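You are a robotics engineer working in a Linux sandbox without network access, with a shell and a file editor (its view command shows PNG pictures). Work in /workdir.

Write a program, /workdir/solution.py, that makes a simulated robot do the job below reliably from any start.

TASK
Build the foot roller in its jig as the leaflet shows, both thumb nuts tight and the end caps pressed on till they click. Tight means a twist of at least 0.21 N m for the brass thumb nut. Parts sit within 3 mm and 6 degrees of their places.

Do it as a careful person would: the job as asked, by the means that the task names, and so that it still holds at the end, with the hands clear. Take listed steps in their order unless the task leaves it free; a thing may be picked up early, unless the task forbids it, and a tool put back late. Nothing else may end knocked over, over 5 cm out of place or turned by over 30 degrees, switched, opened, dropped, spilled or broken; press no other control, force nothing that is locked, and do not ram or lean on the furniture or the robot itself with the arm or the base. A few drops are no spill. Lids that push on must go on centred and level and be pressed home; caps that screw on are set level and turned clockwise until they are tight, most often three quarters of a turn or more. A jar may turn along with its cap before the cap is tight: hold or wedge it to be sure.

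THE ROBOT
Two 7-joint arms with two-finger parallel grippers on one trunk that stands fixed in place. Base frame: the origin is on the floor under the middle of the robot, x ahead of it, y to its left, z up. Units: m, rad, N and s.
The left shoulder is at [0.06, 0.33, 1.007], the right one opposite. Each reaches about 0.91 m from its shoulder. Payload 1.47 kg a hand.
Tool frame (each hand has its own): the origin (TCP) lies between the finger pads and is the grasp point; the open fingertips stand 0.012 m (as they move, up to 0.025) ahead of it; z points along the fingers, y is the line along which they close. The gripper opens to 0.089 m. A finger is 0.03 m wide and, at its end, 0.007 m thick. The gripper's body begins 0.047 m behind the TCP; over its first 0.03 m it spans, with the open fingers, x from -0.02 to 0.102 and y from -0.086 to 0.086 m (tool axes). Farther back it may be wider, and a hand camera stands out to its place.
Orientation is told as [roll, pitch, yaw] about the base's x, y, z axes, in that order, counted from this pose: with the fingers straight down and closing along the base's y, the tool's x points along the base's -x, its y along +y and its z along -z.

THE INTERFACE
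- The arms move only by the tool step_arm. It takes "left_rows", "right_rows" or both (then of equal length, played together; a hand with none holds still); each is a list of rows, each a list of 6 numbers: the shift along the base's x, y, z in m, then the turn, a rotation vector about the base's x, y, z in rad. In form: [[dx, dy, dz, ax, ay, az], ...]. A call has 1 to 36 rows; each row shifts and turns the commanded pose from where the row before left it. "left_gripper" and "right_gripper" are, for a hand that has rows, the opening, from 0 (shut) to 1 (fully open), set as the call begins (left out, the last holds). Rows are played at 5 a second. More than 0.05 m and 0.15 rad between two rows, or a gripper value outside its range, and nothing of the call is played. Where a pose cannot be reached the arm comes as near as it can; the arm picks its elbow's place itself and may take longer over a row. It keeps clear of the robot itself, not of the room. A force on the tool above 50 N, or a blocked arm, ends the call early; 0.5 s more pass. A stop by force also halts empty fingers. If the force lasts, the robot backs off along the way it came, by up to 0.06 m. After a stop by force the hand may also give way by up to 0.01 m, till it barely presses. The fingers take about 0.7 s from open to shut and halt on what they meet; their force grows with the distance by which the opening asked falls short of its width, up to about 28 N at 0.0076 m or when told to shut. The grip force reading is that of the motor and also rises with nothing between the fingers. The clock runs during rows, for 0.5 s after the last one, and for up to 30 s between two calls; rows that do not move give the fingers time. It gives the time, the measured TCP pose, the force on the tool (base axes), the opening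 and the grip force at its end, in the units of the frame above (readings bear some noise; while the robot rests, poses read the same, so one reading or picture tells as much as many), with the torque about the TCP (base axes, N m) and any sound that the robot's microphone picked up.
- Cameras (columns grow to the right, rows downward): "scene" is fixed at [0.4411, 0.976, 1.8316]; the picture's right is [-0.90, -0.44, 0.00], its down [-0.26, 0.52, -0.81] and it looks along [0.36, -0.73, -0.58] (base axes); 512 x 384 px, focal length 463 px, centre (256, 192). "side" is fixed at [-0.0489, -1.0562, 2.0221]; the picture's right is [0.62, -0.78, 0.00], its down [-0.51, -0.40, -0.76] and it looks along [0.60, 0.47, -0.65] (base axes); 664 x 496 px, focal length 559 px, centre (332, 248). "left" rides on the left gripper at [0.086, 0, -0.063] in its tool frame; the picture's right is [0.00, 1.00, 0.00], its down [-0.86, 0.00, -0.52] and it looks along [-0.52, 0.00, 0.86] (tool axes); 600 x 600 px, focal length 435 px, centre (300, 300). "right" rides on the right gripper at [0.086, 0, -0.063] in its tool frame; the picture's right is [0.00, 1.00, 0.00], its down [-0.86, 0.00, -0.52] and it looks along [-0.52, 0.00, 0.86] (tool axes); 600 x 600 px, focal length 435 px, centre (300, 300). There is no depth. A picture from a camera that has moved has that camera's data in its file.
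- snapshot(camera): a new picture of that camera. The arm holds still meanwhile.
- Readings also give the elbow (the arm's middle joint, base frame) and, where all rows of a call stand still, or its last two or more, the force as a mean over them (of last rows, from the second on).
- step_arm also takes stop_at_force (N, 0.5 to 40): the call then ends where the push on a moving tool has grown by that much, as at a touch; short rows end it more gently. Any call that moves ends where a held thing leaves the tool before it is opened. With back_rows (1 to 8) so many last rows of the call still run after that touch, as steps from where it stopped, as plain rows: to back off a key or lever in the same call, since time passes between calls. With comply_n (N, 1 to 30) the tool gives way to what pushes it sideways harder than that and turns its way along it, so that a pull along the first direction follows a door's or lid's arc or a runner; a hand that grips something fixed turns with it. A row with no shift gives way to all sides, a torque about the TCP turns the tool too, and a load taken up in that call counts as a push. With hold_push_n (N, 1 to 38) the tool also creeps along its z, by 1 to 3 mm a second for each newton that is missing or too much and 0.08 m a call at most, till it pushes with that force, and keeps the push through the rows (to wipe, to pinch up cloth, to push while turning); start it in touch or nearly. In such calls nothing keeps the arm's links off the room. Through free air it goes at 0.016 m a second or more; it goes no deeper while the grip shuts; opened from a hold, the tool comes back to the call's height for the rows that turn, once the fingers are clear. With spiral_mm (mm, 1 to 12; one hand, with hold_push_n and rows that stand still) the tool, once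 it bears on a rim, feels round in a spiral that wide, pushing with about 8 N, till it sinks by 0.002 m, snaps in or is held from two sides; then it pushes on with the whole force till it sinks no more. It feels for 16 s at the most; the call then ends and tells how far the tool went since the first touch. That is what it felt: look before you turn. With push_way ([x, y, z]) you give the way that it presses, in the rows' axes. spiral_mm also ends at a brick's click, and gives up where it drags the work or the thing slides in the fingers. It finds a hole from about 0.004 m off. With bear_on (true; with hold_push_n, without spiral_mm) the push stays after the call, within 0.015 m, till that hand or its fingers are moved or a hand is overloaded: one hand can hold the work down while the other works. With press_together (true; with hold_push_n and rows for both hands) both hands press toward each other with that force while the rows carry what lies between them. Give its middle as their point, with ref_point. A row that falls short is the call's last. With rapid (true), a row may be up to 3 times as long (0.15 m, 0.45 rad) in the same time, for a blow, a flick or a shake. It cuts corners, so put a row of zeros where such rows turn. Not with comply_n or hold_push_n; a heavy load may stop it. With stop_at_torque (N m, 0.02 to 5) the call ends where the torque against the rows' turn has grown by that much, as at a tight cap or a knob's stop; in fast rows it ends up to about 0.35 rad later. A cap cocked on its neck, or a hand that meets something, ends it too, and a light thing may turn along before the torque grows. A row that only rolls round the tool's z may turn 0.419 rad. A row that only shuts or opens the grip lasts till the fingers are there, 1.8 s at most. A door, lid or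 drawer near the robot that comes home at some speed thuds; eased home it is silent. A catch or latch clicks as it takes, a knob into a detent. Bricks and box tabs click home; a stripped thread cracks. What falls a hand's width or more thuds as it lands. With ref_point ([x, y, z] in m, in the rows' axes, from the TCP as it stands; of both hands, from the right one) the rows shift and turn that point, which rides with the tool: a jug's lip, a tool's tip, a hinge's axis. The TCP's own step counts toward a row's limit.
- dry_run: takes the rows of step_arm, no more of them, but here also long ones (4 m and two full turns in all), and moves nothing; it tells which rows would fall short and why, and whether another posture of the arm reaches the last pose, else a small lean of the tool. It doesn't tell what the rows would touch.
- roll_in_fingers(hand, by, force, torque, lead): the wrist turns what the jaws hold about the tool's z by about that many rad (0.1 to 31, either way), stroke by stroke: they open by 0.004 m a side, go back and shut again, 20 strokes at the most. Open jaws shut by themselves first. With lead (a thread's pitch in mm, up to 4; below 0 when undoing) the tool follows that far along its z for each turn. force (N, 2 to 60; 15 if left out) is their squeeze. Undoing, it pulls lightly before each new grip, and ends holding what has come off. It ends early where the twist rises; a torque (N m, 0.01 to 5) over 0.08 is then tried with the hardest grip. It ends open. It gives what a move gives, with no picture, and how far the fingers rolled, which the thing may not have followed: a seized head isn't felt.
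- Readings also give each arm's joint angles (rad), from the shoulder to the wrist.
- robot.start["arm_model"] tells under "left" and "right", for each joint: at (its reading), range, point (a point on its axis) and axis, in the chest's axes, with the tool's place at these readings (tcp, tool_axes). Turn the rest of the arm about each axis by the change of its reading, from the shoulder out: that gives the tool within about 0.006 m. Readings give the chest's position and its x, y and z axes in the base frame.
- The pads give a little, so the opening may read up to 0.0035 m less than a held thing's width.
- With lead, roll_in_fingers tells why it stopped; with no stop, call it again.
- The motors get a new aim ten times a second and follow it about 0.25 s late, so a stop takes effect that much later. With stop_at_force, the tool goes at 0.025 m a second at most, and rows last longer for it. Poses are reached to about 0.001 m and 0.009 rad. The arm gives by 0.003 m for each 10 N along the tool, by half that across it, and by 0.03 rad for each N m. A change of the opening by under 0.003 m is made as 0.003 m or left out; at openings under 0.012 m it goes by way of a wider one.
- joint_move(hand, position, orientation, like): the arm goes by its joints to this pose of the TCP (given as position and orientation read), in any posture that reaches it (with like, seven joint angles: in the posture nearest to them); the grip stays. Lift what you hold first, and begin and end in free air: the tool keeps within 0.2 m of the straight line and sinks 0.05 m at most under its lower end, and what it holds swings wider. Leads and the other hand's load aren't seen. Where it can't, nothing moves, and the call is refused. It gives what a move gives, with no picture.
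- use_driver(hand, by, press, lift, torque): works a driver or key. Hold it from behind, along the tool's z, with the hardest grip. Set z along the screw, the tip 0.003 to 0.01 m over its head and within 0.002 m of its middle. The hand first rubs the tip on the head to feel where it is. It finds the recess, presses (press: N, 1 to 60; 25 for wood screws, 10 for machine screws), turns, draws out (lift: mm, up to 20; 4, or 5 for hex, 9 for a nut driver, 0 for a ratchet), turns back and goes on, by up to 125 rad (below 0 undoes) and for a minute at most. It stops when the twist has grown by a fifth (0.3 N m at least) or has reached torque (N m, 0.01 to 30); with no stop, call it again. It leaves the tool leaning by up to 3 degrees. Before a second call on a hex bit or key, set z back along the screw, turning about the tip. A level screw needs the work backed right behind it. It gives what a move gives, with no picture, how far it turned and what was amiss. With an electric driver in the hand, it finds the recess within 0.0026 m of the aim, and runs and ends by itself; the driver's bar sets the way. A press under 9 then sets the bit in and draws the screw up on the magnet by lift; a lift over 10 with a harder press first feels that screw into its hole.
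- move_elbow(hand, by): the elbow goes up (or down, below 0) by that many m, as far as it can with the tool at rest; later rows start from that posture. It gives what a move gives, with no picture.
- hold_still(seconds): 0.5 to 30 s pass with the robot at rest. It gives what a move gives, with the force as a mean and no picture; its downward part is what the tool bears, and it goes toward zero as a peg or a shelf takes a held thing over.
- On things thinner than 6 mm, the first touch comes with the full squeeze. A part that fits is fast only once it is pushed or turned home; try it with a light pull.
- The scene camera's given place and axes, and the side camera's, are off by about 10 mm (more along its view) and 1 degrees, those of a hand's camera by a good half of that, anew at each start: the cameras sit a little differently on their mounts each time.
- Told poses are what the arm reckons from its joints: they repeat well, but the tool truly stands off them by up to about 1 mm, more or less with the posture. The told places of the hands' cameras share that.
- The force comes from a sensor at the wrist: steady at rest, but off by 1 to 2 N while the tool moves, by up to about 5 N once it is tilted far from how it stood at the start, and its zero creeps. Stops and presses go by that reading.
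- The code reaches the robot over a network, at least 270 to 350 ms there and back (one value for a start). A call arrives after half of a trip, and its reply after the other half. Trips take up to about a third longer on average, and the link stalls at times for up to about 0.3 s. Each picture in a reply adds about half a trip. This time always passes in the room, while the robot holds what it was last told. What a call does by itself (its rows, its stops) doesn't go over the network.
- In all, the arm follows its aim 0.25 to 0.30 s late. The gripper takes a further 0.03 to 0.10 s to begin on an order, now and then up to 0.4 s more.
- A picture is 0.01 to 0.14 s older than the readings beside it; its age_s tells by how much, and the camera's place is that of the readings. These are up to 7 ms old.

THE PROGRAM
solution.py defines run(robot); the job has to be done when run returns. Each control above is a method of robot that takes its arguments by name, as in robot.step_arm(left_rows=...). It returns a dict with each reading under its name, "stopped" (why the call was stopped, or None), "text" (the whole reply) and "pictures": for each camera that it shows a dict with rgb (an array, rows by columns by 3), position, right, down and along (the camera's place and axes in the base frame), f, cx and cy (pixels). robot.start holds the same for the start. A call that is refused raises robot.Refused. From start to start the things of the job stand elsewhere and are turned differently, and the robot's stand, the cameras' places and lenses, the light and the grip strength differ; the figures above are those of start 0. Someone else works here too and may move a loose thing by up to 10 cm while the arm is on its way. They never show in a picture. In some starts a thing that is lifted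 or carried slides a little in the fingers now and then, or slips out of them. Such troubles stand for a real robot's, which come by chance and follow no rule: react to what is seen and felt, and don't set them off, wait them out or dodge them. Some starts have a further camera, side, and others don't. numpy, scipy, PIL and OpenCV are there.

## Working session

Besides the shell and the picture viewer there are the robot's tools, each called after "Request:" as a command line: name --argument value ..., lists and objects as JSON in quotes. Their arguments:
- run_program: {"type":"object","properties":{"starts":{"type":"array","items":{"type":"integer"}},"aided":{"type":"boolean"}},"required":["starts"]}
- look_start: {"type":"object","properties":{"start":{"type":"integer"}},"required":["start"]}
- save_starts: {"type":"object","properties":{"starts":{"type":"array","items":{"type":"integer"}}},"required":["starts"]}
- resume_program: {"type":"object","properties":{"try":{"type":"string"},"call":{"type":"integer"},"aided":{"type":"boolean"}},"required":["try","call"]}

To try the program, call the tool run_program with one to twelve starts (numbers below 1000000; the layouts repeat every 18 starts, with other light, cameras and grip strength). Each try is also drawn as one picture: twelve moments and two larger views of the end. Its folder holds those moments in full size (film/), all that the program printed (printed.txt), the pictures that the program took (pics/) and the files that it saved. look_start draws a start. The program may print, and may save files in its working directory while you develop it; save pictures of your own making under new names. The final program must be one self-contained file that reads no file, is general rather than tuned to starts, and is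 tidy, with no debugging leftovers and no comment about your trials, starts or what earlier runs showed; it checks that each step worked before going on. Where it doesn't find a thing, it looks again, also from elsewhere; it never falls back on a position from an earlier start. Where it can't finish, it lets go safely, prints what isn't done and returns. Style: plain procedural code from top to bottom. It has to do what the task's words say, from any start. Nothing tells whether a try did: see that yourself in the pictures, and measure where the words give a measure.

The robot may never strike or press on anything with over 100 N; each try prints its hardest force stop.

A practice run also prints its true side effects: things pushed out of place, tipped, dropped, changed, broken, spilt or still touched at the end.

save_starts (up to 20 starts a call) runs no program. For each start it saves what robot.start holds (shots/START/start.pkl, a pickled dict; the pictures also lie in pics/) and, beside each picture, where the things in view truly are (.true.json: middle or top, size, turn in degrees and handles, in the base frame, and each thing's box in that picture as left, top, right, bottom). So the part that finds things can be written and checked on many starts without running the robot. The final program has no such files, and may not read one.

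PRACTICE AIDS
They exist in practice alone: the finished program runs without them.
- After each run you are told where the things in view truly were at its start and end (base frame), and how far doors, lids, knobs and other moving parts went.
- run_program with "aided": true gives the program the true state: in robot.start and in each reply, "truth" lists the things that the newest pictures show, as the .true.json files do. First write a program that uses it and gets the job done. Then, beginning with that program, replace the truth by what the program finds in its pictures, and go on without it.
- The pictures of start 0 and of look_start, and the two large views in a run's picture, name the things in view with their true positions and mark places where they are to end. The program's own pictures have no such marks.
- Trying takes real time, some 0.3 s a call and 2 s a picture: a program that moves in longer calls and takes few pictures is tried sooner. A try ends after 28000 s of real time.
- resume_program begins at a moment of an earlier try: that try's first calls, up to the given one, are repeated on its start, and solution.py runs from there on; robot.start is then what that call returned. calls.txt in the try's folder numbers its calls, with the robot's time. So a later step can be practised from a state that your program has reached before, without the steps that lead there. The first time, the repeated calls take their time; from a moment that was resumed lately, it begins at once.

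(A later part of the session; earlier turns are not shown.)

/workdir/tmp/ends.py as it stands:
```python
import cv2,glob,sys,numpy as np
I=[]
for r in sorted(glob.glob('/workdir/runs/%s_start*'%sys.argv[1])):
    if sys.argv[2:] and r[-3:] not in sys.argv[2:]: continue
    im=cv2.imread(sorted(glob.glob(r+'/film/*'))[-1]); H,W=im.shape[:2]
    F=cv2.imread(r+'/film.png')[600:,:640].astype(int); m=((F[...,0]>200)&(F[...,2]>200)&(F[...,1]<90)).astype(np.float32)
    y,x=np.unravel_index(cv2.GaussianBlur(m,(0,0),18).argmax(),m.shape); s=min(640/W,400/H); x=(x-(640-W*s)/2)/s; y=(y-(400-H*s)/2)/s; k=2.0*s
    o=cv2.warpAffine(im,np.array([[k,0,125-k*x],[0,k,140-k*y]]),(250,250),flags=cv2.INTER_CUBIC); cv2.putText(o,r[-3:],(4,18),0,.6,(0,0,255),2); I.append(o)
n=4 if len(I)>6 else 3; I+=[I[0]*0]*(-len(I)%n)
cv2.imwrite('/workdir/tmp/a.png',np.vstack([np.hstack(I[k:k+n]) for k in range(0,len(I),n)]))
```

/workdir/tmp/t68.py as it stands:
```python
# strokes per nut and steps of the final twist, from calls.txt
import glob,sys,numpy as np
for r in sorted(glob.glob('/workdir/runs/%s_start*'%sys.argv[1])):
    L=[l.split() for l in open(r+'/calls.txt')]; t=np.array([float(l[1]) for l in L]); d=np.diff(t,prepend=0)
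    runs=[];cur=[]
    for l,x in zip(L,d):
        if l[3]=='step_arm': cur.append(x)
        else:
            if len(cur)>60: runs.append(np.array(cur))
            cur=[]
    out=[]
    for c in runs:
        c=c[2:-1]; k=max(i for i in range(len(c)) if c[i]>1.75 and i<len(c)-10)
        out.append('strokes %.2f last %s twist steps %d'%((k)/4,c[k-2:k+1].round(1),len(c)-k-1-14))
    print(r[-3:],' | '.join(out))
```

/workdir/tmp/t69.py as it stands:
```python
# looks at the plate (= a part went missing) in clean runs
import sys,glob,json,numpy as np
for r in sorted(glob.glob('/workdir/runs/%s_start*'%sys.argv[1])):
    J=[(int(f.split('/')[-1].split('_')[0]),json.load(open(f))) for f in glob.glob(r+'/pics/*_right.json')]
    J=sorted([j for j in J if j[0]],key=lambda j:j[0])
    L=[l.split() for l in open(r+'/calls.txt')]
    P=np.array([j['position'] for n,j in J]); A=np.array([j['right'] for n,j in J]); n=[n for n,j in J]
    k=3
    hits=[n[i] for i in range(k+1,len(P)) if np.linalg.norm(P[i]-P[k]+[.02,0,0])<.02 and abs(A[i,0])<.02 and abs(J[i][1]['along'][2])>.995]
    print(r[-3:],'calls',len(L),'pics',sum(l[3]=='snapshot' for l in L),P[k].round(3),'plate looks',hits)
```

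Request:
run_program --starts '[211,212,213,214,215,216,217,218,219,220,221,222]'

```text
start 211: the program ran to its end; ended at 1624 s after 830 calls; force stops 0; side effects: none; picture: runs/039_start211/film.png
truly, at the start (base frame, m): ribbed roller middle [0.615, 0.353, 0.768], turned -93.0 degrees; studded roller middle [0.714, 0.277, 0.768], turned -91.0 degrees; studded roller middle [0.628, -0.391, 0.768], turned -90.0 degrees; ribbed roller middle [0.604, 0.141, 0.768], turned -93.0 degrees; studded roller middle [0.628, -0.249, 0.768], turned -90.0 degrees; jade roller middle [0.611, 0.283, 0.768], turned -93.0 degrees; jade roller middle [0.703, 0.211, 0.768], turned 110.0 degrees; studded roller middle [0.628, -0.462, 0.768], turned -90.0 degrees; ribbed roller middle [0.713, 0.338, 0.768], turned 55.0 degrees; studded roller middle [0.628, -0.32, 0.768], turned -90.0 degrees; studded roller middle [0.607, 0.212, 0.768], turned -93.0 degrees; ribbed roller middle [0.679, 0.137, 0.768], turned -93.0 degrees; side bar middle [0.71, -0.355, 0.757], turned -90.0 degrees; brass thumb nut middle [0.558, -0.249, 0.758], turned 90.0 degrees; black end cap middle [0.558, -0.391, 0.757], turned 90.0 degrees; brass thumb nut middle [0.558, -0.32, 0.758], turned 90.0 degrees
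truly, at the end (base frame, m): ribbed roller middle [0.68, -0.119, 0.863], turned -136.0 degrees; studded roller middle [0.68, -0.027, 0.863], turned -152.0 degrees; studded roller middle [0.68, -0.119, 0.825], turned -12.0 degrees; ribbed roller middle [0.681, -0.118, 0.787], turned -103.0 degrees; studded roller middle [0.679, -0.027, 0.787], turned -71.0 degrees; jade roller middle [0.68, -0.073, 0.825], turned -126.0 degrees; jade roller middle [0.68, -0.027, 0.825], turned 112.0 degrees; studded roller middle [0.681, -0.073, 0.863], turned -12.0 degrees; ribbed roller middle [0.679, 0.019, 0.863], turned -60.0 degrees; studded roller middle [0.68, -0.072, 0.787], turned -38.0 degrees; studded roller middle [0.68, 0.02, 0.825], turned -101.0 degrees; ribbed roller middle [0.68, 0.019, 0.787], turned 3.0 degrees; side bar middle [0.679, -0.049, 0.893], turned -90.0 degrees; brass thumb nut middle [0.68, 0.019, 0.91], turned 108.0 degrees; black end cap middle [0.68, -0.027, 0.909], turned 133.0 degrees; brass thumb nut middle [0.68, -0.119, 0.91], turned 159.0 degrees
The foot roller is built.

start 212: the program ran to its end; ended at 1733 s after 865 calls; force stops 0; side effects: none; picture: runs/039_start212/film.png
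truly, at the start (base frame, m): ribbed roller middle [0.459, 0.303, 0.764], turned -171.0 degrees; studded roller middle [0.604, 0.238, 0.768], turned 159.0 degrees; studded roller middle [0.505, -0.438, 0.768], turned -117.0 degrees; ribbed roller middle [0.51, 0.098, 0.768], turned -90.0 degrees; studded roller middle [0.528, -0.299, 0.768], turned -90.0 degrees; jade roller middle [0.532, 0.281, 0.768], turned -36.0 degrees; jade roller middle [0.614, 0.167, 0.768], turned 47.0 degrees; studded roller middle [0.515, -0.584, 0.759], turned -173.0 degrees; ribbed roller middle [0.62, 0.322, 0.768], turned -75.0 degrees; studded roller middle [0.528, -0.37, 0.768], turned -90.0 degrees; studded roller middle [0.51, 0.169, 0.768], turned -90.0 degrees; ribbed roller middle [0.586, 0.098, 0.768], turned -90.0 degrees; side bar middle [0.614, -0.464, 0.757], turned -106.0 degrees; brass thumb nut middle [0.458, -0.299, 0.758], turned 90.0 degrees; black end cap middle [0.437, -0.421, 0.757], turned 111.0 degrees; brass thumb nut middle [0.458, -0.37, 0.758], turned 90.0 degrees
truly, at the end (base frame, m): ribbed roller middle [0.58, -0.031, 0.863], turned 171.0 degrees; studded roller middle [0.58, -0.077, 0.863], turned 118.0 degrees; studded roller middle [0.58, -0.17, 0.825], turned -51.0 degrees; ribbed roller middle [0.58, -0.169, 0.787], turned -125.0 degrees; studded roller middle [0.58, -0.078, 0.787], turned -87.0 degrees; jade roller middle [0.58, -0.123, 0.825], turned -101.0 degrees; jade roller middle [0.58, -0.077, 0.825], turned 8.0 degrees; studded roller middle [0.58, -0.124, 0.863], turned -81.0 degrees; ribbed roller middle [0.58, -0.169, 0.863], turned -115.0 degrees; studded roller middle [0.58, -0.124, 0.787], turned -54.0 degrees; studded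 roller middle [0.58, -0.031, 0.825], turned 16.0 degrees; ribbed roller middle [0.581, -0.031, 0.787], turned -80.0 degrees; side bar middle [0.581, -0.1, 0.893], turned -90.0 degrees; brass thumb nut middle [0.58, -0.031, 0.91], turned 97.0 degrees; brass thumb nut middle [0.58, -0.169, 0.91], turned 114.0 degrees; side bar board middle [0.54, -0.405, 0.744], turned -90.0 degrees
The foot roller is built.

start 213: the program ran to its end; ended at 1621 s after 802 calls; force stops 0; side effects: none; picture: runs/039_start213/film.png
truly, at the start (base frame, m): ribbed roller middle [0.652, 0.361, 0.768], turned -90.0 degrees; studded roller middle [0.746, 0.29, 0.768], turned -12.0 degrees; studded roller middle [0.678, -0.391, 0.768], turned -90.0 degrees; ribbed roller middle [0.652, 0.148, 0.768], turned -90.0 degrees; studded roller middle [0.678, -0.249, 0.768], turned -90.0 degrees; jade roller middle [0.662, 0.294, 0.768], turned -19.0 degrees; jade roller middle [0.715, 0.209, 0.768], turned 167.0 degrees; studded roller middle [0.678, -0.462, 0.768], turned -90.0 degrees; ribbed roller middle [0.728, 0.361, 0.768], turned -90.0 degrees; studded roller middle [0.678, -0.32, 0.768], turned -90.0 degrees; studded roller middle [0.652, 0.219, 0.768], turned -90.0 degrees; ribbed roller middle [0.728, 0.148, 0.768], turned -90.0 degrees; side bar middle [0.774, -0.331, 0.757], turned 104.0 degrees; brass thumb nut middle [0.608, -0.249, 0.758], turned 90.0 degrees; black end cap middle [0.608, -0.391, 0.757], turned 90.0 degrees; brass thumb nut middle [0.608, -0.32, 0.758], turned 90.0 degrees
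truly, at the end (base frame, m): ribbed roller middle [0.73, -0.119, 0.863], turned -140.0 degrees; studded roller middle [0.73, -0.026, 0.863], turned -58.0 degrees; studded roller middle [0.73, -0.119, 0.825], turned -52.0 degrees; ribbed roller middle [0.73, -0.119, 0.787], turned -78.0 degrees; studded roller middle [0.73, -0.026, 0.787], turned -78.0 degrees; jade roller middle [0.73, -0.073, 0.825], turned -38.0 degrees; jade roller middle [0.73, -0.026, 0.825], turned 116.0 degrees; studded roller middle [0.73, -0.073, 0.863], turned -7.0 degrees; ribbed roller middle [0.731, 0.02, 0.863], turned -100.0 degrees; studded roller middle [0.73, -0.073, 0.787], turned -54.0 degrees; studded roller middle [0.731, 0.019, 0.825], turned -138.0 degrees; ribbed roller middle [0.731, 0.019, 0.787], turned -86.0 degrees; side bar middle [0.731, -0.05, 0.893], turned -90.0 degrees; brass thumb nut middle [0.731, 0.019, 0.91], turned 100.0 degrees; black end cap middle [0.731, -0.027, 0.909], turned 127.0 degrees; brass thumb nut middle [0.73, -0.119, 0.91], turned 99.0 degrees
The foot roller is built.

start 214: the program ran to its end; ended at 1761 s after 878 calls; force stops 0; side effects: none; picture: runs/039_start214/film.png
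truly, at the start (base frame, m): ribbed roller middle [0.552, 0.261, 0.768], turned -90.0 degrees; studded roller middle [0.706, 0.173, 0.759], turned 85.0 degrees; studded roller middle [0.578, -0.491, 0.768], turned -90.0 degrees; ribbed roller middle [0.552, 0.048, 0.768], turned -90.0 degrees; studded roller middle [0.578, -0.349, 0.768], turned -90.0 degrees; jade roller middle [0.552, 0.19, 0.768], turned -90.0 degrees; jade roller middle [0.628, 0.119, 0.768], turned -90.0 degrees; studded roller middle [0.578, -0.562, 0.768], turned -90.0 degrees; ribbed roller middle [0.628, 0.261, 0.768], turned -90.0 degrees; studded roller middle [0.578, -0.42, 0.768], turned -90.0 degrees; studded roller middle [0.552, 0.119, 0.768], turned -90.0 degrees; ribbed roller middle [0.628, 0.048, 0.768], turned -90.0 degrees; side bar middle [0.66, -0.455, 0.757], turned -90.0 degrees; brass thumb nut middle [0.508, -0.349, 0.758], turned 90.0 degrees; black end cap middle [0.5, -0.521, 0.757], turned -157.0 degrees; brass thumb nut middle [0.508, -0.42, 0.758], turned 90.0 degrees
truly, at the end (base frame, m): ribbed roller middle [0.63, -0.22, 0.863], turned -129.0 degrees; studded roller middle [0.63, -0.127, 0.863], turned 115.0 degrees; studded roller middle [0.63, -0.22, 0.825], turned -63.0 degrees; ribbed roller middle [0.63, -0.219, 0.787], turned -100.0 degrees; studded roller middle [0.63, -0.127, 0.787], turned -60.0 degrees; jade roller middle [0.63, -0.173, 0.825], turned -125.0 degrees; jade roller middle [0.63, -0.127, 0.825], turned -133.0 degrees; studded roller middle [0.629, -0.174, 0.863], turned -12.0 degrees; ribbed roller middle [0.631, -0.082, 0.863], turned -141.0 degrees; studded roller middle [0.63, -0.173, 0.787], turned 28.0 degrees; studded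 roller middle [0.63, -0.081, 0.825], turned -99.0 degrees; ribbed roller middle [0.629, -0.082, 0.787], turned -106.0 degrees; side bar middle [0.63, -0.151, 0.893], turned -90.0 degrees; brass thumb nut middle [0.63, -0.082, 0.91], turned 115.0 degrees; brass thumb nut middle [0.63, -0.22, 0.91], turned 108.0 degrees; side bar board middle [0.59, -0.455, 0.744], turned -90.0 degrees
The foot roller is built.

start 215: the program ran to its end; ended at 766 s after 408 calls; force stops 0; side effects: sole roller on the floor; picture: runs/039_start215/film.png
truly, at the start (base frame, m): ribbed roller middle [0.58, 0.348, 0.768], turned 107.0 degrees; studded roller middle [0.685, 0.293, 0.768], turned -36.0 degrees; studded roller middle [0.628, -0.391, 0.768], turned -90.0 degrees; ribbed roller middle [0.599, 0.143, 0.768], turned -89.0 degrees; studded roller middle [0.628, -0.249, 0.768], turned -90.0 degrees; jade roller middle [0.596, 0.285, 0.768], turned -89.0 degrees; jade roller middle [0.709, 0.202, 0.768], turned 92.0 degrees; studded roller middle [0.614, -0.535, 0.759], turned -2.0 degrees; ribbed roller middle [0.683, 0.361, 0.768], turned 2.0 degrees; studded roller middle [0.628, -0.32, 0.768], turned -90.0 degrees; studded roller middle [0.598, 0.214, 0.768], turned -89.0 degrees; ribbed roller middle [0.675, 0.145, 0.768], turned -89.0 degrees; side bar middle [0.71, -0.355, 0.757], turned -90.0 degrees; brass thumb nut middle [0.558, -0.249, 0.758], turned 90.0 degrees; black end cap middle [0.558, -0.391, 0.757], turned 90.0 degrees; brass thumb nut middle [0.558, -0.32, 0.758], turned 90.0 degrees
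truly, at the end (base frame, m): 
Stopped because no loose studded roller is found. Not done: third layer of rollers, side bar, left thumb nut, right thumb nut, left end cap, right end cap.

start 216: the program ran to its end; ended at 1622 s after 812 calls; force stops 0; side effects: none; picture: runs/039_start216/film.png
truly, at the start (base frame, m): ribbed roller middle [0.648, 0.2, 0.768], turned -81.0 degrees; studded roller middle [0.734, 0.142, 0.768], turned -81.0 degrees; studded roller middle [0.678, -0.541, 0.768], turned -90.0 degrees; ribbed roller middle [0.682, -0.01, 0.768], turned -81.0 degrees; studded roller middle [0.678, -0.399, 0.768], turned -90.0 degrees; jade roller middle [0.628, 0.129, 0.768], turned -135.0 degrees; jade roller middle [0.764, 0.068, 0.768], turned -168.0 degrees; studded roller middle [0.678, -0.612, 0.768], turned -90.0 degrees; ribbed roller middle [0.705, 0.201, 0.768], turned 94.0 degrees; studded roller middle [0.678, -0.47, 0.768], turned -90.0 degrees; studded roller middle [0.671, 0.06, 0.768], turned -81.0 degrees; ribbed roller middle [0.757, 0.002, 0.768], turned -81.0 degrees; side bar middle [0.76, -0.505, 0.757], turned -90.0 degrees; brass thumb nut middle [0.608, -0.399, 0.758], turned 90.0 degrees; black end cap middle [0.587, -0.522, 0.757], turned 134.0 degrees; brass thumb nut middle [0.608, -0.47, 0.758], turned 90.0 degrees
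truly, at the end (base frame, m): ribbed roller middle [0.729, -0.268, 0.863], turned -65.0 degrees; studded roller middle [0.73, -0.177, 0.863], turned -33.0 degrees; studded roller middle [0.729, -0.269, 0.825], turned -130.0 degrees; ribbed roller middle [0.729, -0.13, 0.787], turned -117.0 degrees; studded roller middle [0.73, -0.177, 0.787], turned -10.0 degrees; jade roller middle [0.729, -0.223, 0.825], turned -121.0 degrees; jade roller middle [0.73, -0.177, 0.825], turned -147.0 degrees; studded roller middle [0.73, -0.223, 0.863], turned -6.0 degrees; ribbed roller middle [0.73, -0.13, 0.863], turned 63.0 degrees; studded roller middle [0.73, -0.223, 0.787], turned 3.0 degrees; studded roller middle [0.73, -0.131, 0.825], turned -66.0 degrees; ribbed roller middle [0.729, -0.268, 0.787], turned -13.0 degrees; side bar middle [0.73, -0.2, 0.893], turned -89.0 degrees; brass thumb nut middle [0.73, -0.131, 0.91], turned 110.0 degrees; black end cap middle [0.73, -0.177, 0.909], turned 161.0 degrees; brass thumb nut middle [0.73, -0.269, 0.91], turned 86.0 degrees
The foot roller is built.

start 217: the program ran to its end; ended at 1665 s after 871 calls; force stops 0; side effects: none; picture: runs/039_start217/film.png
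truly, at the start (base frame, m): ribbed roller middle [0.652, 0.211, 0.768], turned -90.0 degrees; studded roller middle [0.728, 0.14, 0.768], turned -90.0 degrees; studded roller middle [0.678, -0.541, 0.768], turned -90.0 degrees; ribbed roller middle [0.652, -0.002, 0.768], turned -90.0 degrees; studded roller middle [0.678, -0.399, 0.768], turned -90.0 degrees; jade roller middle [0.652, 0.14, 0.768], turned -90.0 degrees; jade roller middle [0.796, 0.09, 0.759], turned 103.0 degrees; studded roller middle [0.657, -0.611, 0.768], turned -168.0 degrees; ribbed roller middle [0.751, 0.197, 0.768], turned -177.0 degrees; studded roller middle [0.678, -0.47, 0.768], turned -90.0 degrees; studded roller middle [0.652, 0.069, 0.768], turned -90.0 degrees; ribbed roller middle [0.728, -0.002, 0.768], turned -90.0 degrees; side bar middle [0.76, -0.505, 0.757], turned -90.0 degrees; brass thumb nut middle [0.608, -0.399, 0.758], turned 90.0 degrees; black end cap middle [0.611, -0.523, 0.757], turned -103.0 degrees; brass thumb nut middle [0.608, -0.47, 0.758], turned 90.0 degrees
truly, at the end (base frame, m): ribbed roller middle [0.729, -0.27, 0.863], turned 168.0 degrees; studded roller middle [0.73, -0.177, 0.863], turned -75.0 degrees; studded roller middle [0.729, -0.269, 0.825], turned -119.0 degrees; ribbed roller middle [0.729, -0.27, 0.787], turned -129.0 degrees; studded roller middle [0.73, -0.178, 0.787], turned -10.0 degrees; jade roller middle [0.729, -0.224, 0.825], turned -86.0 degrees; jade roller middle [0.729, -0.177, 0.825], turned 59.0 degrees; studded roller middle [0.729, -0.224, 0.863], turned -85.0 degrees; ribbed roller middle [0.73, -0.132, 0.863], turned 84.0 degrees; studded roller middle [0.73, -0.223, 0.787], turned -23.0 degrees; studded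 roller middle [0.73, -0.132, 0.825], turned -101.0 degrees; ribbed roller middle [0.73, -0.132, 0.787], turned -57.0 degrees; side bar middle [0.729, -0.201, 0.893], turned -90.0 degrees; brass thumb nut middle [0.73, -0.132, 0.91], turned 108.0 degrees; black end cap middle [0.73, -0.178, 0.909], turned -70.0 degrees; brass thumb nut middle [0.729, -0.27, 0.91], turned 70.0 degrees
The foot roller is built.

start 218: the program ran to its end; ended at 1905 s after 923 calls; force stops 0; side effects: none; picture: runs/039_start218/film.png
truly, at the start (base frame, m): ribbed roller middle [0.505, 0.305, 0.768], turned -91.0 degrees; studded roller middle [0.565, 0.243, 0.768], turned -125.0 degrees; studded roller middle [0.528, -0.441, 0.768], turned -90.0 degrees; ribbed roller middle [0.5, 0.092, 0.768], turned -91.0 degrees; studded roller middle [0.528, -0.299, 0.768], turned -90.0 degrees; jade roller middle [0.503, 0.234, 0.768], turned -91.0 degrees; jade roller middle [0.595, 0.15, 0.768], turned 58.0 degrees; studded roller middle [0.523, -0.502, 0.768], turned -156.0 degrees; ribbed roller middle [0.581, 0.303, 0.768], turned -91.0 degrees; studded roller middle [0.528, -0.37, 0.768], turned -90.0 degrees; studded roller middle [0.502, 0.163, 0.768], turned -91.0 degrees; ribbed roller middle [0.576, 0.09, 0.768], turned -91.0 degrees; side bar middle [0.61, -0.405, 0.757], turned -90.0 degrees; brass thumb nut middle [0.458, -0.299, 0.758], turned 90.0 degrees; black end cap middle [0.458, -0.441, 0.757], turned 90.0 degrees; brass thumb nut middle [0.458, -0.37, 0.758], turned 90.0 degrees
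truly, at the end (base frame, m): ribbed roller middle [0.58, -0.169, 0.863], turned -82.0 degrees; studded roller middle [0.579, -0.078, 0.863], turned -168.0 degrees; studded roller middle [0.579, -0.17, 0.825], turned 35.0 degrees; ribbed roller middle [0.58, -0.17, 0.787], turned -94.0 degrees; studded roller middle [0.579, -0.078, 0.787], turned -138.0 degrees; jade roller middle [0.579, -0.124, 0.825], turned -169.0 degrees; jade roller middle [0.579, -0.078, 0.825], turned 12.0 degrees; studded roller middle [0.579, -0.124, 0.863], turned -74.0 degrees; ribbed roller middle [0.579, -0.032, 0.863], turned 157.0 degrees; studded roller middle [0.58, -0.124, 0.787], turned -22.0 degrees; studded roller middle [0.58, -0.031, 0.825], turned -110.0 degrees; ribbed roller middle [0.58, -0.032, 0.787], turned -108.0 degrees; side bar middle [0.579, -0.1, 0.893], turned -90.0 degrees; brass thumb nut middle [0.579, -0.032, 0.91], turned 103.0 degrees; brass thumb nut middle [0.579, -0.17, 0.91], turned 103.0 degrees; side bar board middle [0.54, -0.405, 0.744], turned -90.0 degrees
The foot roller is built.

start 219: the program ran to its end; ended at 1670 s after 877 calls; force stops 0; side effects: none; picture: runs/039_start219/film.png
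truly, at the start (base frame, m): ribbed roller middle [0.592, 0.27, 0.768], turned -88.0 degrees; studded roller middle [0.673, 0.119, 0.768], turned 32.0 degrees; studded roller middle [0.628, -0.491, 0.768], turned -90.0 degrees; ribbed roller middle [0.6, 0.057, 0.768], turned -88.0 degrees; studded roller middle [0.628, -0.349, 0.768], turned -90.0 degrees; jade roller middle [0.531, 0.194, 0.759], turned -108.0 degrees; jade roller middle [0.745, 0.132, 0.759], turned 151.0 degrees; studded roller middle [0.628, -0.562, 0.768], turned -90.0 degrees; ribbed roller middle [0.665, 0.203, 0.768], turned 42.0 degrees; studded roller middle [0.628, -0.42, 0.768], turned -90.0 degrees; studded roller middle [0.597, 0.128, 0.768], turned -88.0 degrees; ribbed roller middle [0.691, 0.048, 0.768], turned 136.0 degrees; side bar middle [0.702, -0.564, 0.757], turned -82.0 degrees; brass thumb nut middle [0.558, -0.349, 0.758], turned 90.0 degrees; black end cap middle [0.558, -0.491, 0.757], turned 90.0 degrees; brass thumb nut middle [0.558, -0.42, 0.758], turned 90.0 degrees
truly, at the end (base frame, m): ribbed roller middle [0.68, -0.219, 0.863], turned -60.0 degrees; studded roller middle [0.68, -0.081, 0.825], turned 33.0 degrees; studded roller middle [0.68, -0.219, 0.825], turned -65.0 degrees; ribbed roller middle [0.68, -0.219, 0.787], turned -87.0 degrees; studded roller middle [0.681, -0.127, 0.787], turned -78.0 degrees; jade roller middle [0.68, -0.173, 0.825], turned 110.0 degrees; jade roller middle [0.681, -0.127, 0.825], turned 115.0 degrees; studded roller middle [0.68, -0.174, 0.863], turned -8.0 degrees; ribbed roller middle [0.68, -0.081, 0.863], turned -5.0 degrees; studded roller middle [0.68, -0.173, 0.787], turned 32.0 degrees; studded roller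 middle [0.68, -0.127, 0.863], turned -135.0 degrees; ribbed roller middle [0.681, -0.082, 0.787], turned 155.0 degrees; side bar middle [0.68, -0.151, 0.893], turned -91.0 degrees; brass thumb nut middle [0.681, -0.081, 0.91], turned 126.0 degrees; brass thumb nut middle [0.68, -0.219, 0.91], turned 89.0 degrees; side bar board middle [0.64, -0.455, 0.744], turned -90.0 degrees
The foot roller is built.

start 220: the program ran to its end; ended at 2216 s after 1151 calls; force stops 0; side effects: none; picture: runs/039_start220/film.png
truly, at the start (base frame, m): ribbed roller middle [0.496, 0.213, 0.768], turned -90.0 degrees; studded roller middle [0.598, 0.156, 0.768], turned -170.0 degrees; studded roller middle [0.528, -0.541, 0.768], turned -90.0 degrees; ribbed roller middle [0.496, 0.0, 0.768], turned -90.0 degrees; studded roller middle [0.528, -0.399, 0.768], turned -90.0 degrees; jade roller middle [0.516, 0.142, 0.768], turned -180.0 degrees; jade roller middle [0.572, 0.071, 0.768], turned -90.0 degrees; studded roller middle [0.528, -0.612, 0.768], turned -90.0 degrees; ribbed roller middle [0.572, 0.213, 0.768], turned -90.0 degrees; studded roller middle [0.528, -0.47, 0.768], turned -90.0 degrees; studded roller middle [0.496, 0.071, 0.768], turned -90.0 degrees; ribbed roller middle [0.572, 0.0, 0.768], turned -90.0 degrees; side bar middle [0.61, -0.505, 0.757], turned -90.0 degrees; brass thumb nut middle [0.458, -0.399, 0.758], turned 90.0 degrees; black end cap middle [0.458, -0.541, 0.757], turned 90.0 degrees; brass thumb nut middle [0.458, -0.47, 0.758], turned 90.0 degrees
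truly, at the end (base frame, m): ribbed roller middle [0.58, -0.268, 0.863], turned -117.0 degrees; studded roller middle [0.581, -0.176, 0.863], turned 156.0 degrees; studded roller middle [0.58, -0.268, 0.825], turned -82.0 degrees; ribbed roller middle [0.58, -0.13, 0.863], turned -81.0 degrees; studded roller middle [0.581, -0.177, 0.787], turned -47.0 degrees; jade roller middle [0.581, -0.176, 0.825], turned 138.0 degrees; jade roller middle [0.58, -0.223, 0.825], turned 47.0 degrees; studded roller middle [0.58, -0.222, 0.863], turned -14.0 degrees; ribbed roller middle [0.58, -0.268, 0.787], turned 156.0 degrees; studded roller middle [0.581, -0.222, 0.787], turned 34.0 degrees; studded roller middle [0.58, -0.131, 0.825], turned -131.0 degrees; ribbed roller middle [0.581, -0.131, 0.787], turned -134.0 degrees; side bar middle [0.581, -0.199, 0.893], turned -90.0 degrees; brass thumb nut middle [0.58, -0.13, 0.91], turned 80.0 degrees; brass thumb nut middle [0.58, -0.268, 0.91], turned 99.0 degrees; side bar board middle [0.54, -0.505, 0.744], turned -90.0 degrees
The foot roller is built.

start 221: the program ran to its end; ended at 1606 s after 809 calls; force stops 0; side effects: none; picture: runs/039_start221/film.png
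truly, at the start (base frame, m): ribbed roller middle [0.662, 0.411, 0.768], turned -93.0 degrees; studded roller middle [0.786, 0.285, 0.763], turned 98.0 degrees; studded roller middle [0.678, -0.351, 0.768], turned -21.0 degrees; ribbed roller middle [0.649, 0.198, 0.768], turned -93.0 degrees; studded roller middle [0.678, -0.199, 0.768], turned -90.0 degrees; jade roller middle [0.658, 0.34, 0.768], turned -93.0 degrees; jade roller middle [0.729, 0.264, 0.768], turned -93.0 degrees; studded roller middle [0.66, -0.444, 0.768], turned 174.0 degrees; ribbed roller middle [0.749, 0.35, 0.768], turned 132.0 degrees; studded roller middle [0.678, -0.27, 0.768], turned -90.0 degrees; studded roller middle [0.653, 0.269, 0.768], turned -93.0 degrees; ribbed roller middle [0.725, 0.193, 0.768], turned -93.0 degrees; side bar middle [0.76, -0.305, 0.757], turned -90.0 degrees; brass thumb nut middle [0.608, -0.199, 0.758], turned 90.0 degrees; black end cap middle [0.608, -0.341, 0.757], turned 90.0 degrees; brass thumb nut middle [0.608, -0.27, 0.758], turned 90.0 degrees
truly, at the end (base frame, m): ribbed roller middle [0.731, -0.068, 0.863], turned -146.0 degrees; studded roller middle [0.73, 0.024, 0.863], turned 51.0 degrees; studded roller middle [0.731, -0.068, 0.825], turned -7.0 degrees; ribbed roller middle [0.731, -0.068, 0.787], turned -158.0 degrees; studded roller middle [0.731, 0.024, 0.787], turned -51.0 degrees; jade roller middle [0.73, -0.023, 0.825], turned -115.0 degrees; jade roller middle [0.73, 0.023, 0.825], turned -154.0 degrees; studded roller middle [0.73, -0.022, 0.863], turned -113.0 degrees; ribbed roller middle [0.731, 0.069, 0.863], turned 79.0 degrees; studded roller middle [0.731, -0.022, 0.787], turned -32.0 degrees; studded roller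 middle [0.731, 0.07, 0.825], turned -127.0 degrees; ribbed roller middle [0.73, 0.069, 0.787], turned -111.0 degrees; side bar middle [0.731, 0.001, 0.893], turned -90.0 degrees; brass thumb nut middle [0.731, 0.07, 0.91], turned 114.0 degrees; brass thumb nut middle [0.731, -0.068, 0.91], turned 122.0 degrees
The foot roller is built.

start 222: the program ran to its end; ended at 1576 s after 817 calls; force stops 0; side effects: none; picture: runs/039_start222/film.png
truly, at the start (base frame, m): ribbed roller middle [0.588, 0.353, 0.768], turned -102.0 degrees; studded roller middle [0.674, 0.339, 0.768], turned -89.0 degrees; studded roller middle [0.628, -0.341, 0.768], turned -90.0 degrees; ribbed roller middle [0.599, 0.196, 0.768], turned -89.0 degrees; studded roller middle [0.628, -0.199, 0.768], turned -90.0 degrees; jade roller middle [0.676, 0.398, 0.768], turned 20.0 degrees; jade roller middle [0.675, 0.268, 0.768], turned -89.0 degrees; studded roller middle [0.681, -0.434, 0.768], turned -93.0 degrees; ribbed roller middle [0.731, 0.302, 0.759], turned 87.0 degrees; studded roller middle [0.628, -0.27, 0.768], turned -90.0 degrees; studded roller middle [0.599, 0.267, 0.768], turned -89.0 degrees; ribbed roller middle [0.702, 0.2, 0.768], turned -3.0 degrees; side bar middle [0.72, -0.279, 0.757], turned -78.0 degrees; brass thumb nut middle [0.558, -0.199, 0.758], turned 90.0 degrees; black end cap middle [0.558, -0.341, 0.757], turned 90.0 degrees; brass thumb nut middle [0.558, -0.27, 0.758], turned 90.0 degrees
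truly, at the end (base frame, m): ribbed roller middle [0.679, -0.069, 0.863], turned -134.0 degrees; studded roller middle [0.68, 0.022, 0.863], turned -95.0 degrees; studded roller middle [0.679, -0.069, 0.825], turned -39.0 degrees; ribbed roller middle [0.679, -0.07, 0.787], turned -97.0 degrees; studded roller middle [0.679, 0.023, 0.787], turned -62.0 degrees; jade roller middle [0.679, -0.024, 0.825], turned -97.0 degrees; jade roller middle [0.68, 0.023, 0.825], turned 159.0 degrees; studded roller middle [0.68, -0.024, 0.863], turned -13.0 degrees; ribbed roller middle [0.679, 0.068, 0.863], turned 38.0 degrees; studded roller middle [0.68, -0.023, 0.787], turned -64.0 degrees; studded roller middle [0.679, 0.069, 0.825], turned -103.0 degrees; ribbed roller middle [0.68, 0.069, 0.787], turned -47.0 degrees; side bar middle [0.679, 0.0, 0.893], turned -90.0 degrees; brass thumb nut middle [0.68, 0.069, 0.91], turned 92.0 degrees; black end cap middle [0.68, 0.023, 0.909], turned 120.0 degrees; brass thumb nut middle [0.68, -0.069, 0.91], turned 123.0 degrees
The foot roller is built.
```

```bash
cd /workdir; python tmp/t69.py 039; python tmp/t68.py 039; python tmp/ends.py 039; cp tmp/a.png tmp/b.png; cat tmp/show.py tmp/t65.py; ls runs/039_start215/pics/*.png | xargs -n1 basename | sort -n | tail -52 | tr '\n' ' '
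```

```text
211 calls 830 pics 114 [ 0.631 -0.048  1.092] plate looks [55]
212 calls 865 pics 114 [ 0.531 -0.1    1.095] plate looks [197]
213 calls 802 pics 110 [ 0.682 -0.051  1.094] plate looks [472]
214 calls 878 pics 119 [ 0.581 -0.138  1.094] plate looks [382]
215 calls 407 pics 94 [ 0.631 -0.052  1.095] plate looks [409]
216 calls 812 pics 109 [ 0.683 -0.197  1.095] plate looks []
217 calls 867 pics 119 [ 0.684 -0.194  1.095] plate looks []
218 calls 918 pics 132 [ 0.532 -0.101  1.095] plate looks [97, 356]
219 calls 877 pics 112 [ 0.632 -0.149  1.095] plate looks [415]
220 calls 1145 pics 167 [ 0.533 -0.196  1.095] plate looks [305, 474, 614, 800]
221 calls 809 pics 109 [ 0.682 -0.     1.095] plate looks [174]
222 calls 817 pics 110 [ 0.631 -0.     1.094] plate looks []
211 strokes 24.00 last [3.1 1.2 3. ] twist steps 5 | strokes 24.00 last [3.8 2.  3.2] twist steps 15
212 strokes 24.00 last [3.1 1.3 3.1] twist steps 18 | strokes 28.50 last [1.1 1.1 1.9] twist steps 3
213 strokes 24.00 last [3.2 1.6 3.2] twist steps 12 | strokes 25.00 last [2.1 1.3 1.8] twist steps 5
214 strokes 24.50 last [3.2 1.3 1.9] twist steps 20 | strokes 24.00 last [3.1 1.2 3.1] twist steps 19
215 
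216 strokes 24.00 last [3.1 1.3 3.2] twist steps 17 | strokes 25.00 last [2.  1.3 1.9] twist steps 3
217 strokes 24.00 last [3.2 1.2 3.1] twist steps 18 | strokes 24.00 last [3.1 1.3 3.2] twist steps 17
218 strokes 24.00 last [3.2 1.4 3.3] twist steps 11 | strokes 24.50 last [3.1 1.4 2.2] twist steps 25
219 strokes 38.25 last [2.5 1.3 2.3] twist steps 18 | strokes 24.00 last [3.3 1.3 3.2] twist steps 6
220 strokes 24.00 last [3.4 1.2 3. ] twist steps 17 | strokes 24.00 last [3.8 2.  3. ] twist steps 19
221 strokes 24.00 last [3.1 2.2 3.1] twist steps 19 | strokes 24.00 last [3.1 1.4 3.2] twist steps 17
222 strokes 24.00 last [3.  1.2 3.2] twist steps 20 | strokes 24.00 last [3.1 1.2 3.2] twist steps 19
import cv2,numpy as np,glob,sys
size,n=int(sys.argv[1]),int(sys.argv[2]); I=[]
for a in sys.argv[3:]:
    if 'start' in a: run=a; continue
    im=cv2.resize(cv2.imread(glob.glob(f'/workdir/runs/{run}/pics/{int(a):03d}_*.png')[0]),(size,size),interpolation=cv2.INTER_AREA); cv2.putText(im,a,(3,14),0,.5,(0,0,255),1); I.append(im)
I+=[I[0]*0]*(-len(I)%n)
cv2.imwrite('/workdir/tmp/a.png',np.vstack([np.hstack(I[k:k+n]) for k in range(0,len(I),n)]))
from clean import *
run,a,b=sys.argv[1],float(sys.argv[2]),float(sys.argv[3])
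P=load_clean(run)
L=[l.split() for l in open(f'/workdir/runs/{run}/calls.txt')]; snaps=[l for l in L if l[3]=='snapshot']
print('; '.join('k%d n%d c%s t%.0f %s(%.3f %.3f %.3f)'%(k,P[k][1]['n'],snaps[k][0],float(snaps[k][1]),P[k][0][0],*tool_of(P,k)[:3,3]) for k in P if a<float(snaps[k][1])<b))
if sys.argv[4:]:
    c,d=map(int,sys.argv[4:6]); print(' '.join('%s:%s%.1f'%(l[0],l[3][:2],float(l[1])-float(p[1])) for p,l in zip(L[c-2:d],L[c-1:d])))
228_left.png 233_left.png 238_left.png 242_left.png 246_left.png 254_left.png 259_left.png 263_left.png 269_left.png 273_left.png 276_left.png 285_left.png 290_right.png 295_right.png 300_right.png 304_right.png 307_right.png 316_right.png 322_left.png 326_left.png 331_left.png 335_left.png 339_left.png 349_left.png 353_left.png 358_left.png 363_left.png 367_left.png 370_left.png 379_left.png 384_right.png 388_right.png 394_right.png 409_right.png 414_right.png 416_right.png 418_right.png 422_left.png 424_left.png 426_left.png 430_right.png 432_right.png 435_right.png 439_left.png 441_left.png 443_left.png 447_right.png 449_right.png 451_right.png 455_left.png 458_left.png 460_left.png 
```

View /workdir/tmp/b.png

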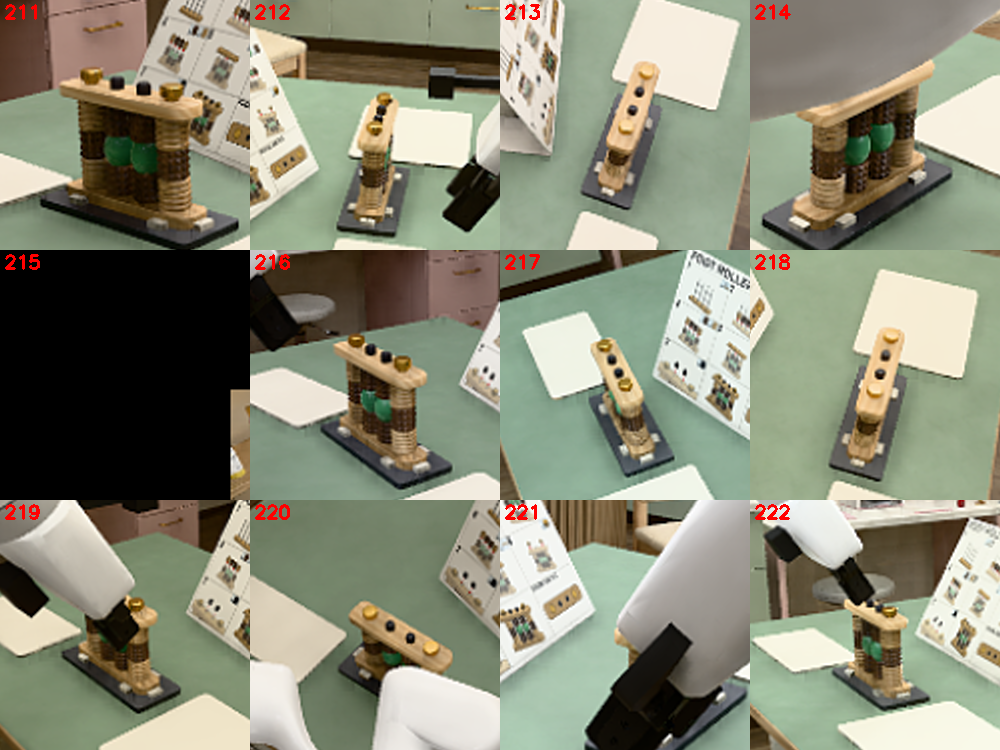

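```bash
cd /workdir/tmp && python t65.py 039_start215 590 700 338 362; python show.py 400 3 039_start215 384 388 394 409 414 416
```

```text
right [ 4.7   -2.085  1.702] [146. 173. 156.] 0.77
left [ 1.586 -3.571 -0.16 ] [171. 196. 177.] 0.82
True [ 0.68  -0.051  0.   ]
k68 n363 c315 t591 l(0.684 0.292 0.837); k69 n367 c319 t598 l(0.683 0.293 0.787); k70 n370 c322 t604 l(0.639 0.044 0.971); k71 n379 c330 t623 l(0.510 -0.027 0.995); k72 n384 c335 t634 r(0.564 -0.408 0.995); k73 n388 c339 t641 r(0.495 -0.596 0.995); k74 n394 c344 t650 r(0.614 -0.551 0.820); k75 n409 c358 t681 r(0.570 -0.051 0.995); k76 n414 c362 t687 r(0.570 -0.550 1.080); k77 n416 c364 t690 r(0.571 -0.351 1.080); k78 n418 c366 t693 r(0.570 -0.151 1.079)
338:st1.4 339:sn0.3 340:st2.1 341:st1.4 342:jo3.0 343:st2.9 344:sn0.3 345:st1.4 346:st3.4 347:st1.5 348:st3.3 349:dr0.5 350:st5.8 351:jo2.2 352:jo2.3 353:st1.6 354:st1.6 355:st1.7 356:jo4.0 357:st1.4 358:sn0.3 359:st1.7 360:st1.0 361:jo3.0 362:sn0.3
```

View /workdir/tmp/a.png

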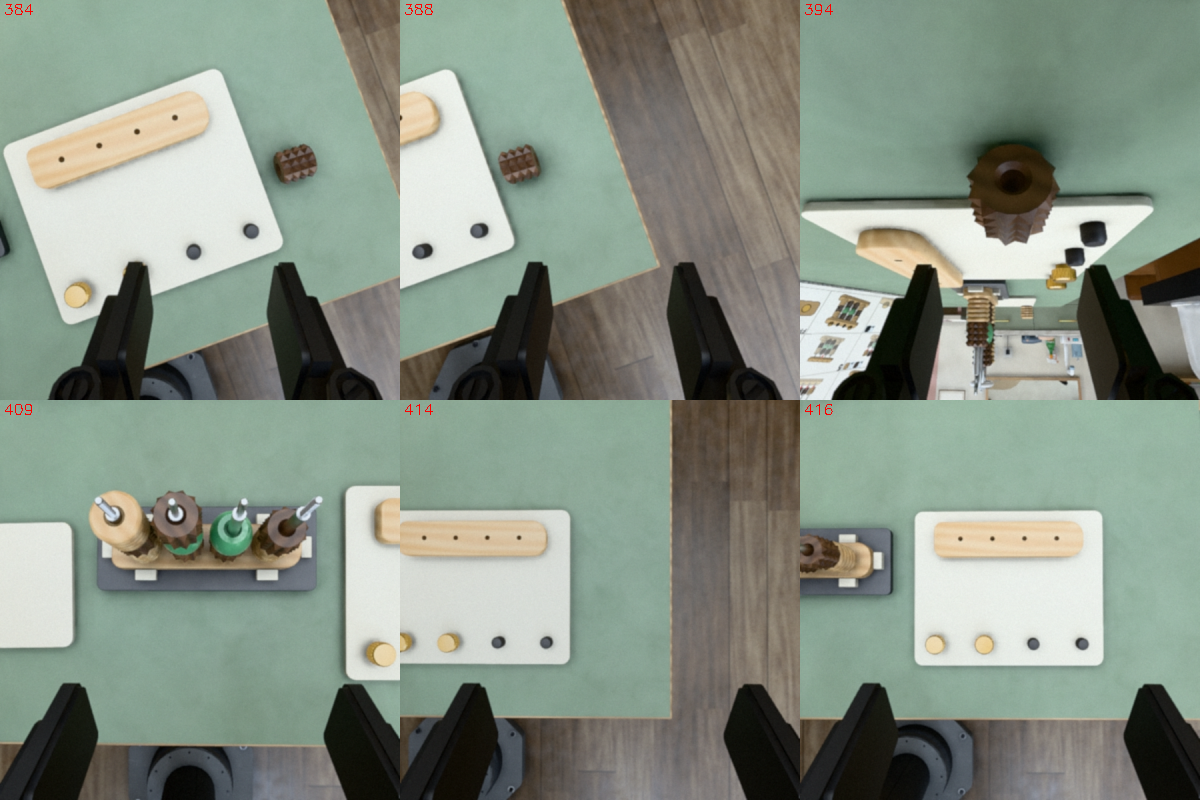

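```bash
cd /workdir && cat > solution.py <<'E'
def run(robot):
    print(robot.start["stopped"])
    print(robot.start["text"][:1500])
E
```

```text
(no output)
```

Request:
resume_program --try "039_start215" --call 350

```text
start 215: the program ran to its end; ended at 666 s after 0 calls; force stops 0; side effects: none; picture: runs/040_start215/film.png
truly, at the start (base frame, m): ribbed roller middle [0.58, 0.348, 0.768], turned 107.0 degrees; studded roller middle [0.685, 0.293, 0.768], turned -36.0 degrees; studded roller middle [0.628, -0.391, 0.768], turned -90.0 degrees; ribbed roller middle [0.599, 0.143, 0.768], turned -89.0 degrees; studded roller middle [0.628, -0.249, 0.768], turned -90.0 degrees; jade roller middle [0.596, 0.285, 0.768], turned -89.0 degrees; jade roller middle [0.709, 0.202, 0.768], turned 92.0 degrees; studded roller middle [0.614, -0.535, 0.759], turned -2.0 degrees; ribbed roller middle [0.683, 0.361, 0.768], turned 2.0 degrees; studded roller middle [0.628, -0.32, 0.768], turned -90.0 degrees; studded roller middle [0.598, 0.214, 0.768], turned -89.0 degrees; ribbed roller middle [0.675, 0.145, 0.768], turned -89.0 degrees; side bar middle [0.71, -0.355, 0.757], turned -90.0 degrees; brass thumb nut middle [0.558, -0.249, 0.758], turned 90.0 degrees; black end cap middle [0.558, -0.391, 0.757], turned 90.0 degrees; brass thumb nut middle [0.558, -0.32, 0.758], turned 90.0 degrees
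truly, at the end (base frame, m): ribbed roller middle [0.58, 0.348, 0.768], turned 107.0 degrees; studded roller middle [0.68, -0.026, 0.863], turned -88.0 degrees; studded roller middle [0.68, -0.118, 0.825], turned -11.0 degrees; ribbed roller middle [0.68, -0.119, 0.787], turned -128.0 degrees; studded roller middle [0.68, -0.027, 0.787], turned -79.0 degrees; jade roller middle [0.68, -0.072, 0.825], turned -98.0 degrees; jade roller middle [0.681, -0.026, 0.825], turned 47.0 degrees; studded roller middle [0.487, -0.157, 0.76], turned -62.0 degrees; ribbed roller middle [0.679, 0.019, 0.863], turned -108.0 degrees; studded roller middle [0.68, -0.072, 0.787], turned -55.0 degrees; studded roller middle [0.68, 0.019, 0.825], turned -104.0 degrees; ribbed roller middle [0.68, 0.019, 0.787], turned -79.0 degrees; side bar middle [0.71, -0.355, 0.757], turned -90.0 degrees; brass thumb nut middle [0.558, -0.249, 0.758], turned 90.0 degrees; black end cap middle [0.558, -0.391, 0.757], turned 90.0 degrees; brass thumb nut middle [0.558, -0.32, 0.758], turned 90.0 degrees
stopped in row 25 (right hand): the held thing left the tool; the commanded pose is now the measured one
time_s: 666.1
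left_position: [0.42, 0.5602, 1.1003]
left_orientation: [0.0, 0.546, 3.142]
left_force: [-0.3, -1.0, -0.9]
left_wrist_torque: [0.09, -0.14, 0.12]
left_width: 0.0484
left_gripper_force: 0.1
left_joint angles: [-1.354, -0.572, 0.469, 2.267, 0.752, 1.134, -1.147]
left_elbow: [0.0578, 0.2082, 1.2792]
right_position: [0.6549, -0.1684, 1.0235]
right_orientation: [-0.064, 0.944, -1.922]
right_force: [-1.1, 0.7, 1.8]
right_wrist_torque: [-0.29, -0.04, -0.15]
right_width: 0.0
right_gripper_force: 20.7
right_joint angles: [-0.944, 0.559, 1.175, 1.813, 0.524, 0.785, -1.504]
right_elbow: [0.1999, -0.4411, 1.245]
right joints allow a turn about the tool's z of: [4.712, -2.443]
chest position: [0.0002, -0.0002, 1.007]
chest axes: [[1.0, 0.0, -0.0001], [0.0, 1.0, 0.0], [0.0001, 0.0, 1.0]]
heard: thud
stopped in row 25 (right hand): the held thing left the tool; the commanded pose is now the measured one
```

```bash
cd /workdir && cp tmp/sol_rev11_clean.py solution.py && wc -l solution.py
```

```text
1516 solution.py
```

```bash
cd /workdir && cmp solution.py runs/039_start222/solution.py && cmp solution.py runs/038_start200/solution.py && echo "solution.py is the tested file"; awk 'length>120' solution.py | wc -l; grep -nE 'open\(|pickle|imwrite|truth|print\(|start [0-9]' solution.py; python - <<'E'
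import glob,cv2,numpy as np,os
for r in ('212','219'):
    L=[l.split() for l in open(f'runs/039_start{r}/calls.txt')]; d=np.diff([float(l[1]) for l in L],prepend=0); cur=[]
    for l,x in zip(L,d):
        if l[3]=='step_arm': cur.append(x)
        else:
            if len(cur)>60: print(r,'strokes',(np.array(cur)>2.3).sum()/2)
            cur=[]
I=[];J=[]
for r in (214,219,221):
    F=sorted(glob.glob(f'runs/039_start{r}/pics/*.png'),key=lambda f:int(os.path.basename(f).split('_')[0]))
    o=cv2.resize(cv2.imread(F[-1]),(400,400),interpolation=cv2.INTER_AREA); cv2.putText(o,str(r),(4,18),0,.6,(0,0,255),2); I.append(o)
cv2.imwrite('tmp/a.png',np.hstack(I))
E
```

```text
solution.py is the tested file
0
1223:def move_into_open(kind, frame):
1328:            move_into_open(kind, frame)
1458:        move_into_open(kind, frame)
1509:        print("The foot roller is built.")
1511:        print(f"Stopped because {trouble}. Not done: {', '.join(state['to do'])}.")
212 strokes 25.0
212 strokes 25.0
219 strokes 25.0
219 strokes 25.5
```

View /workdir/tmp/a.png

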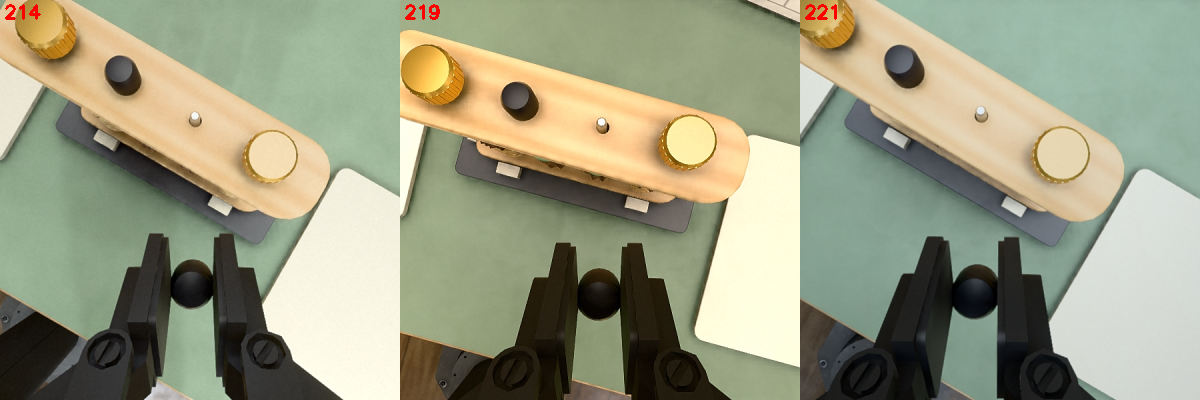

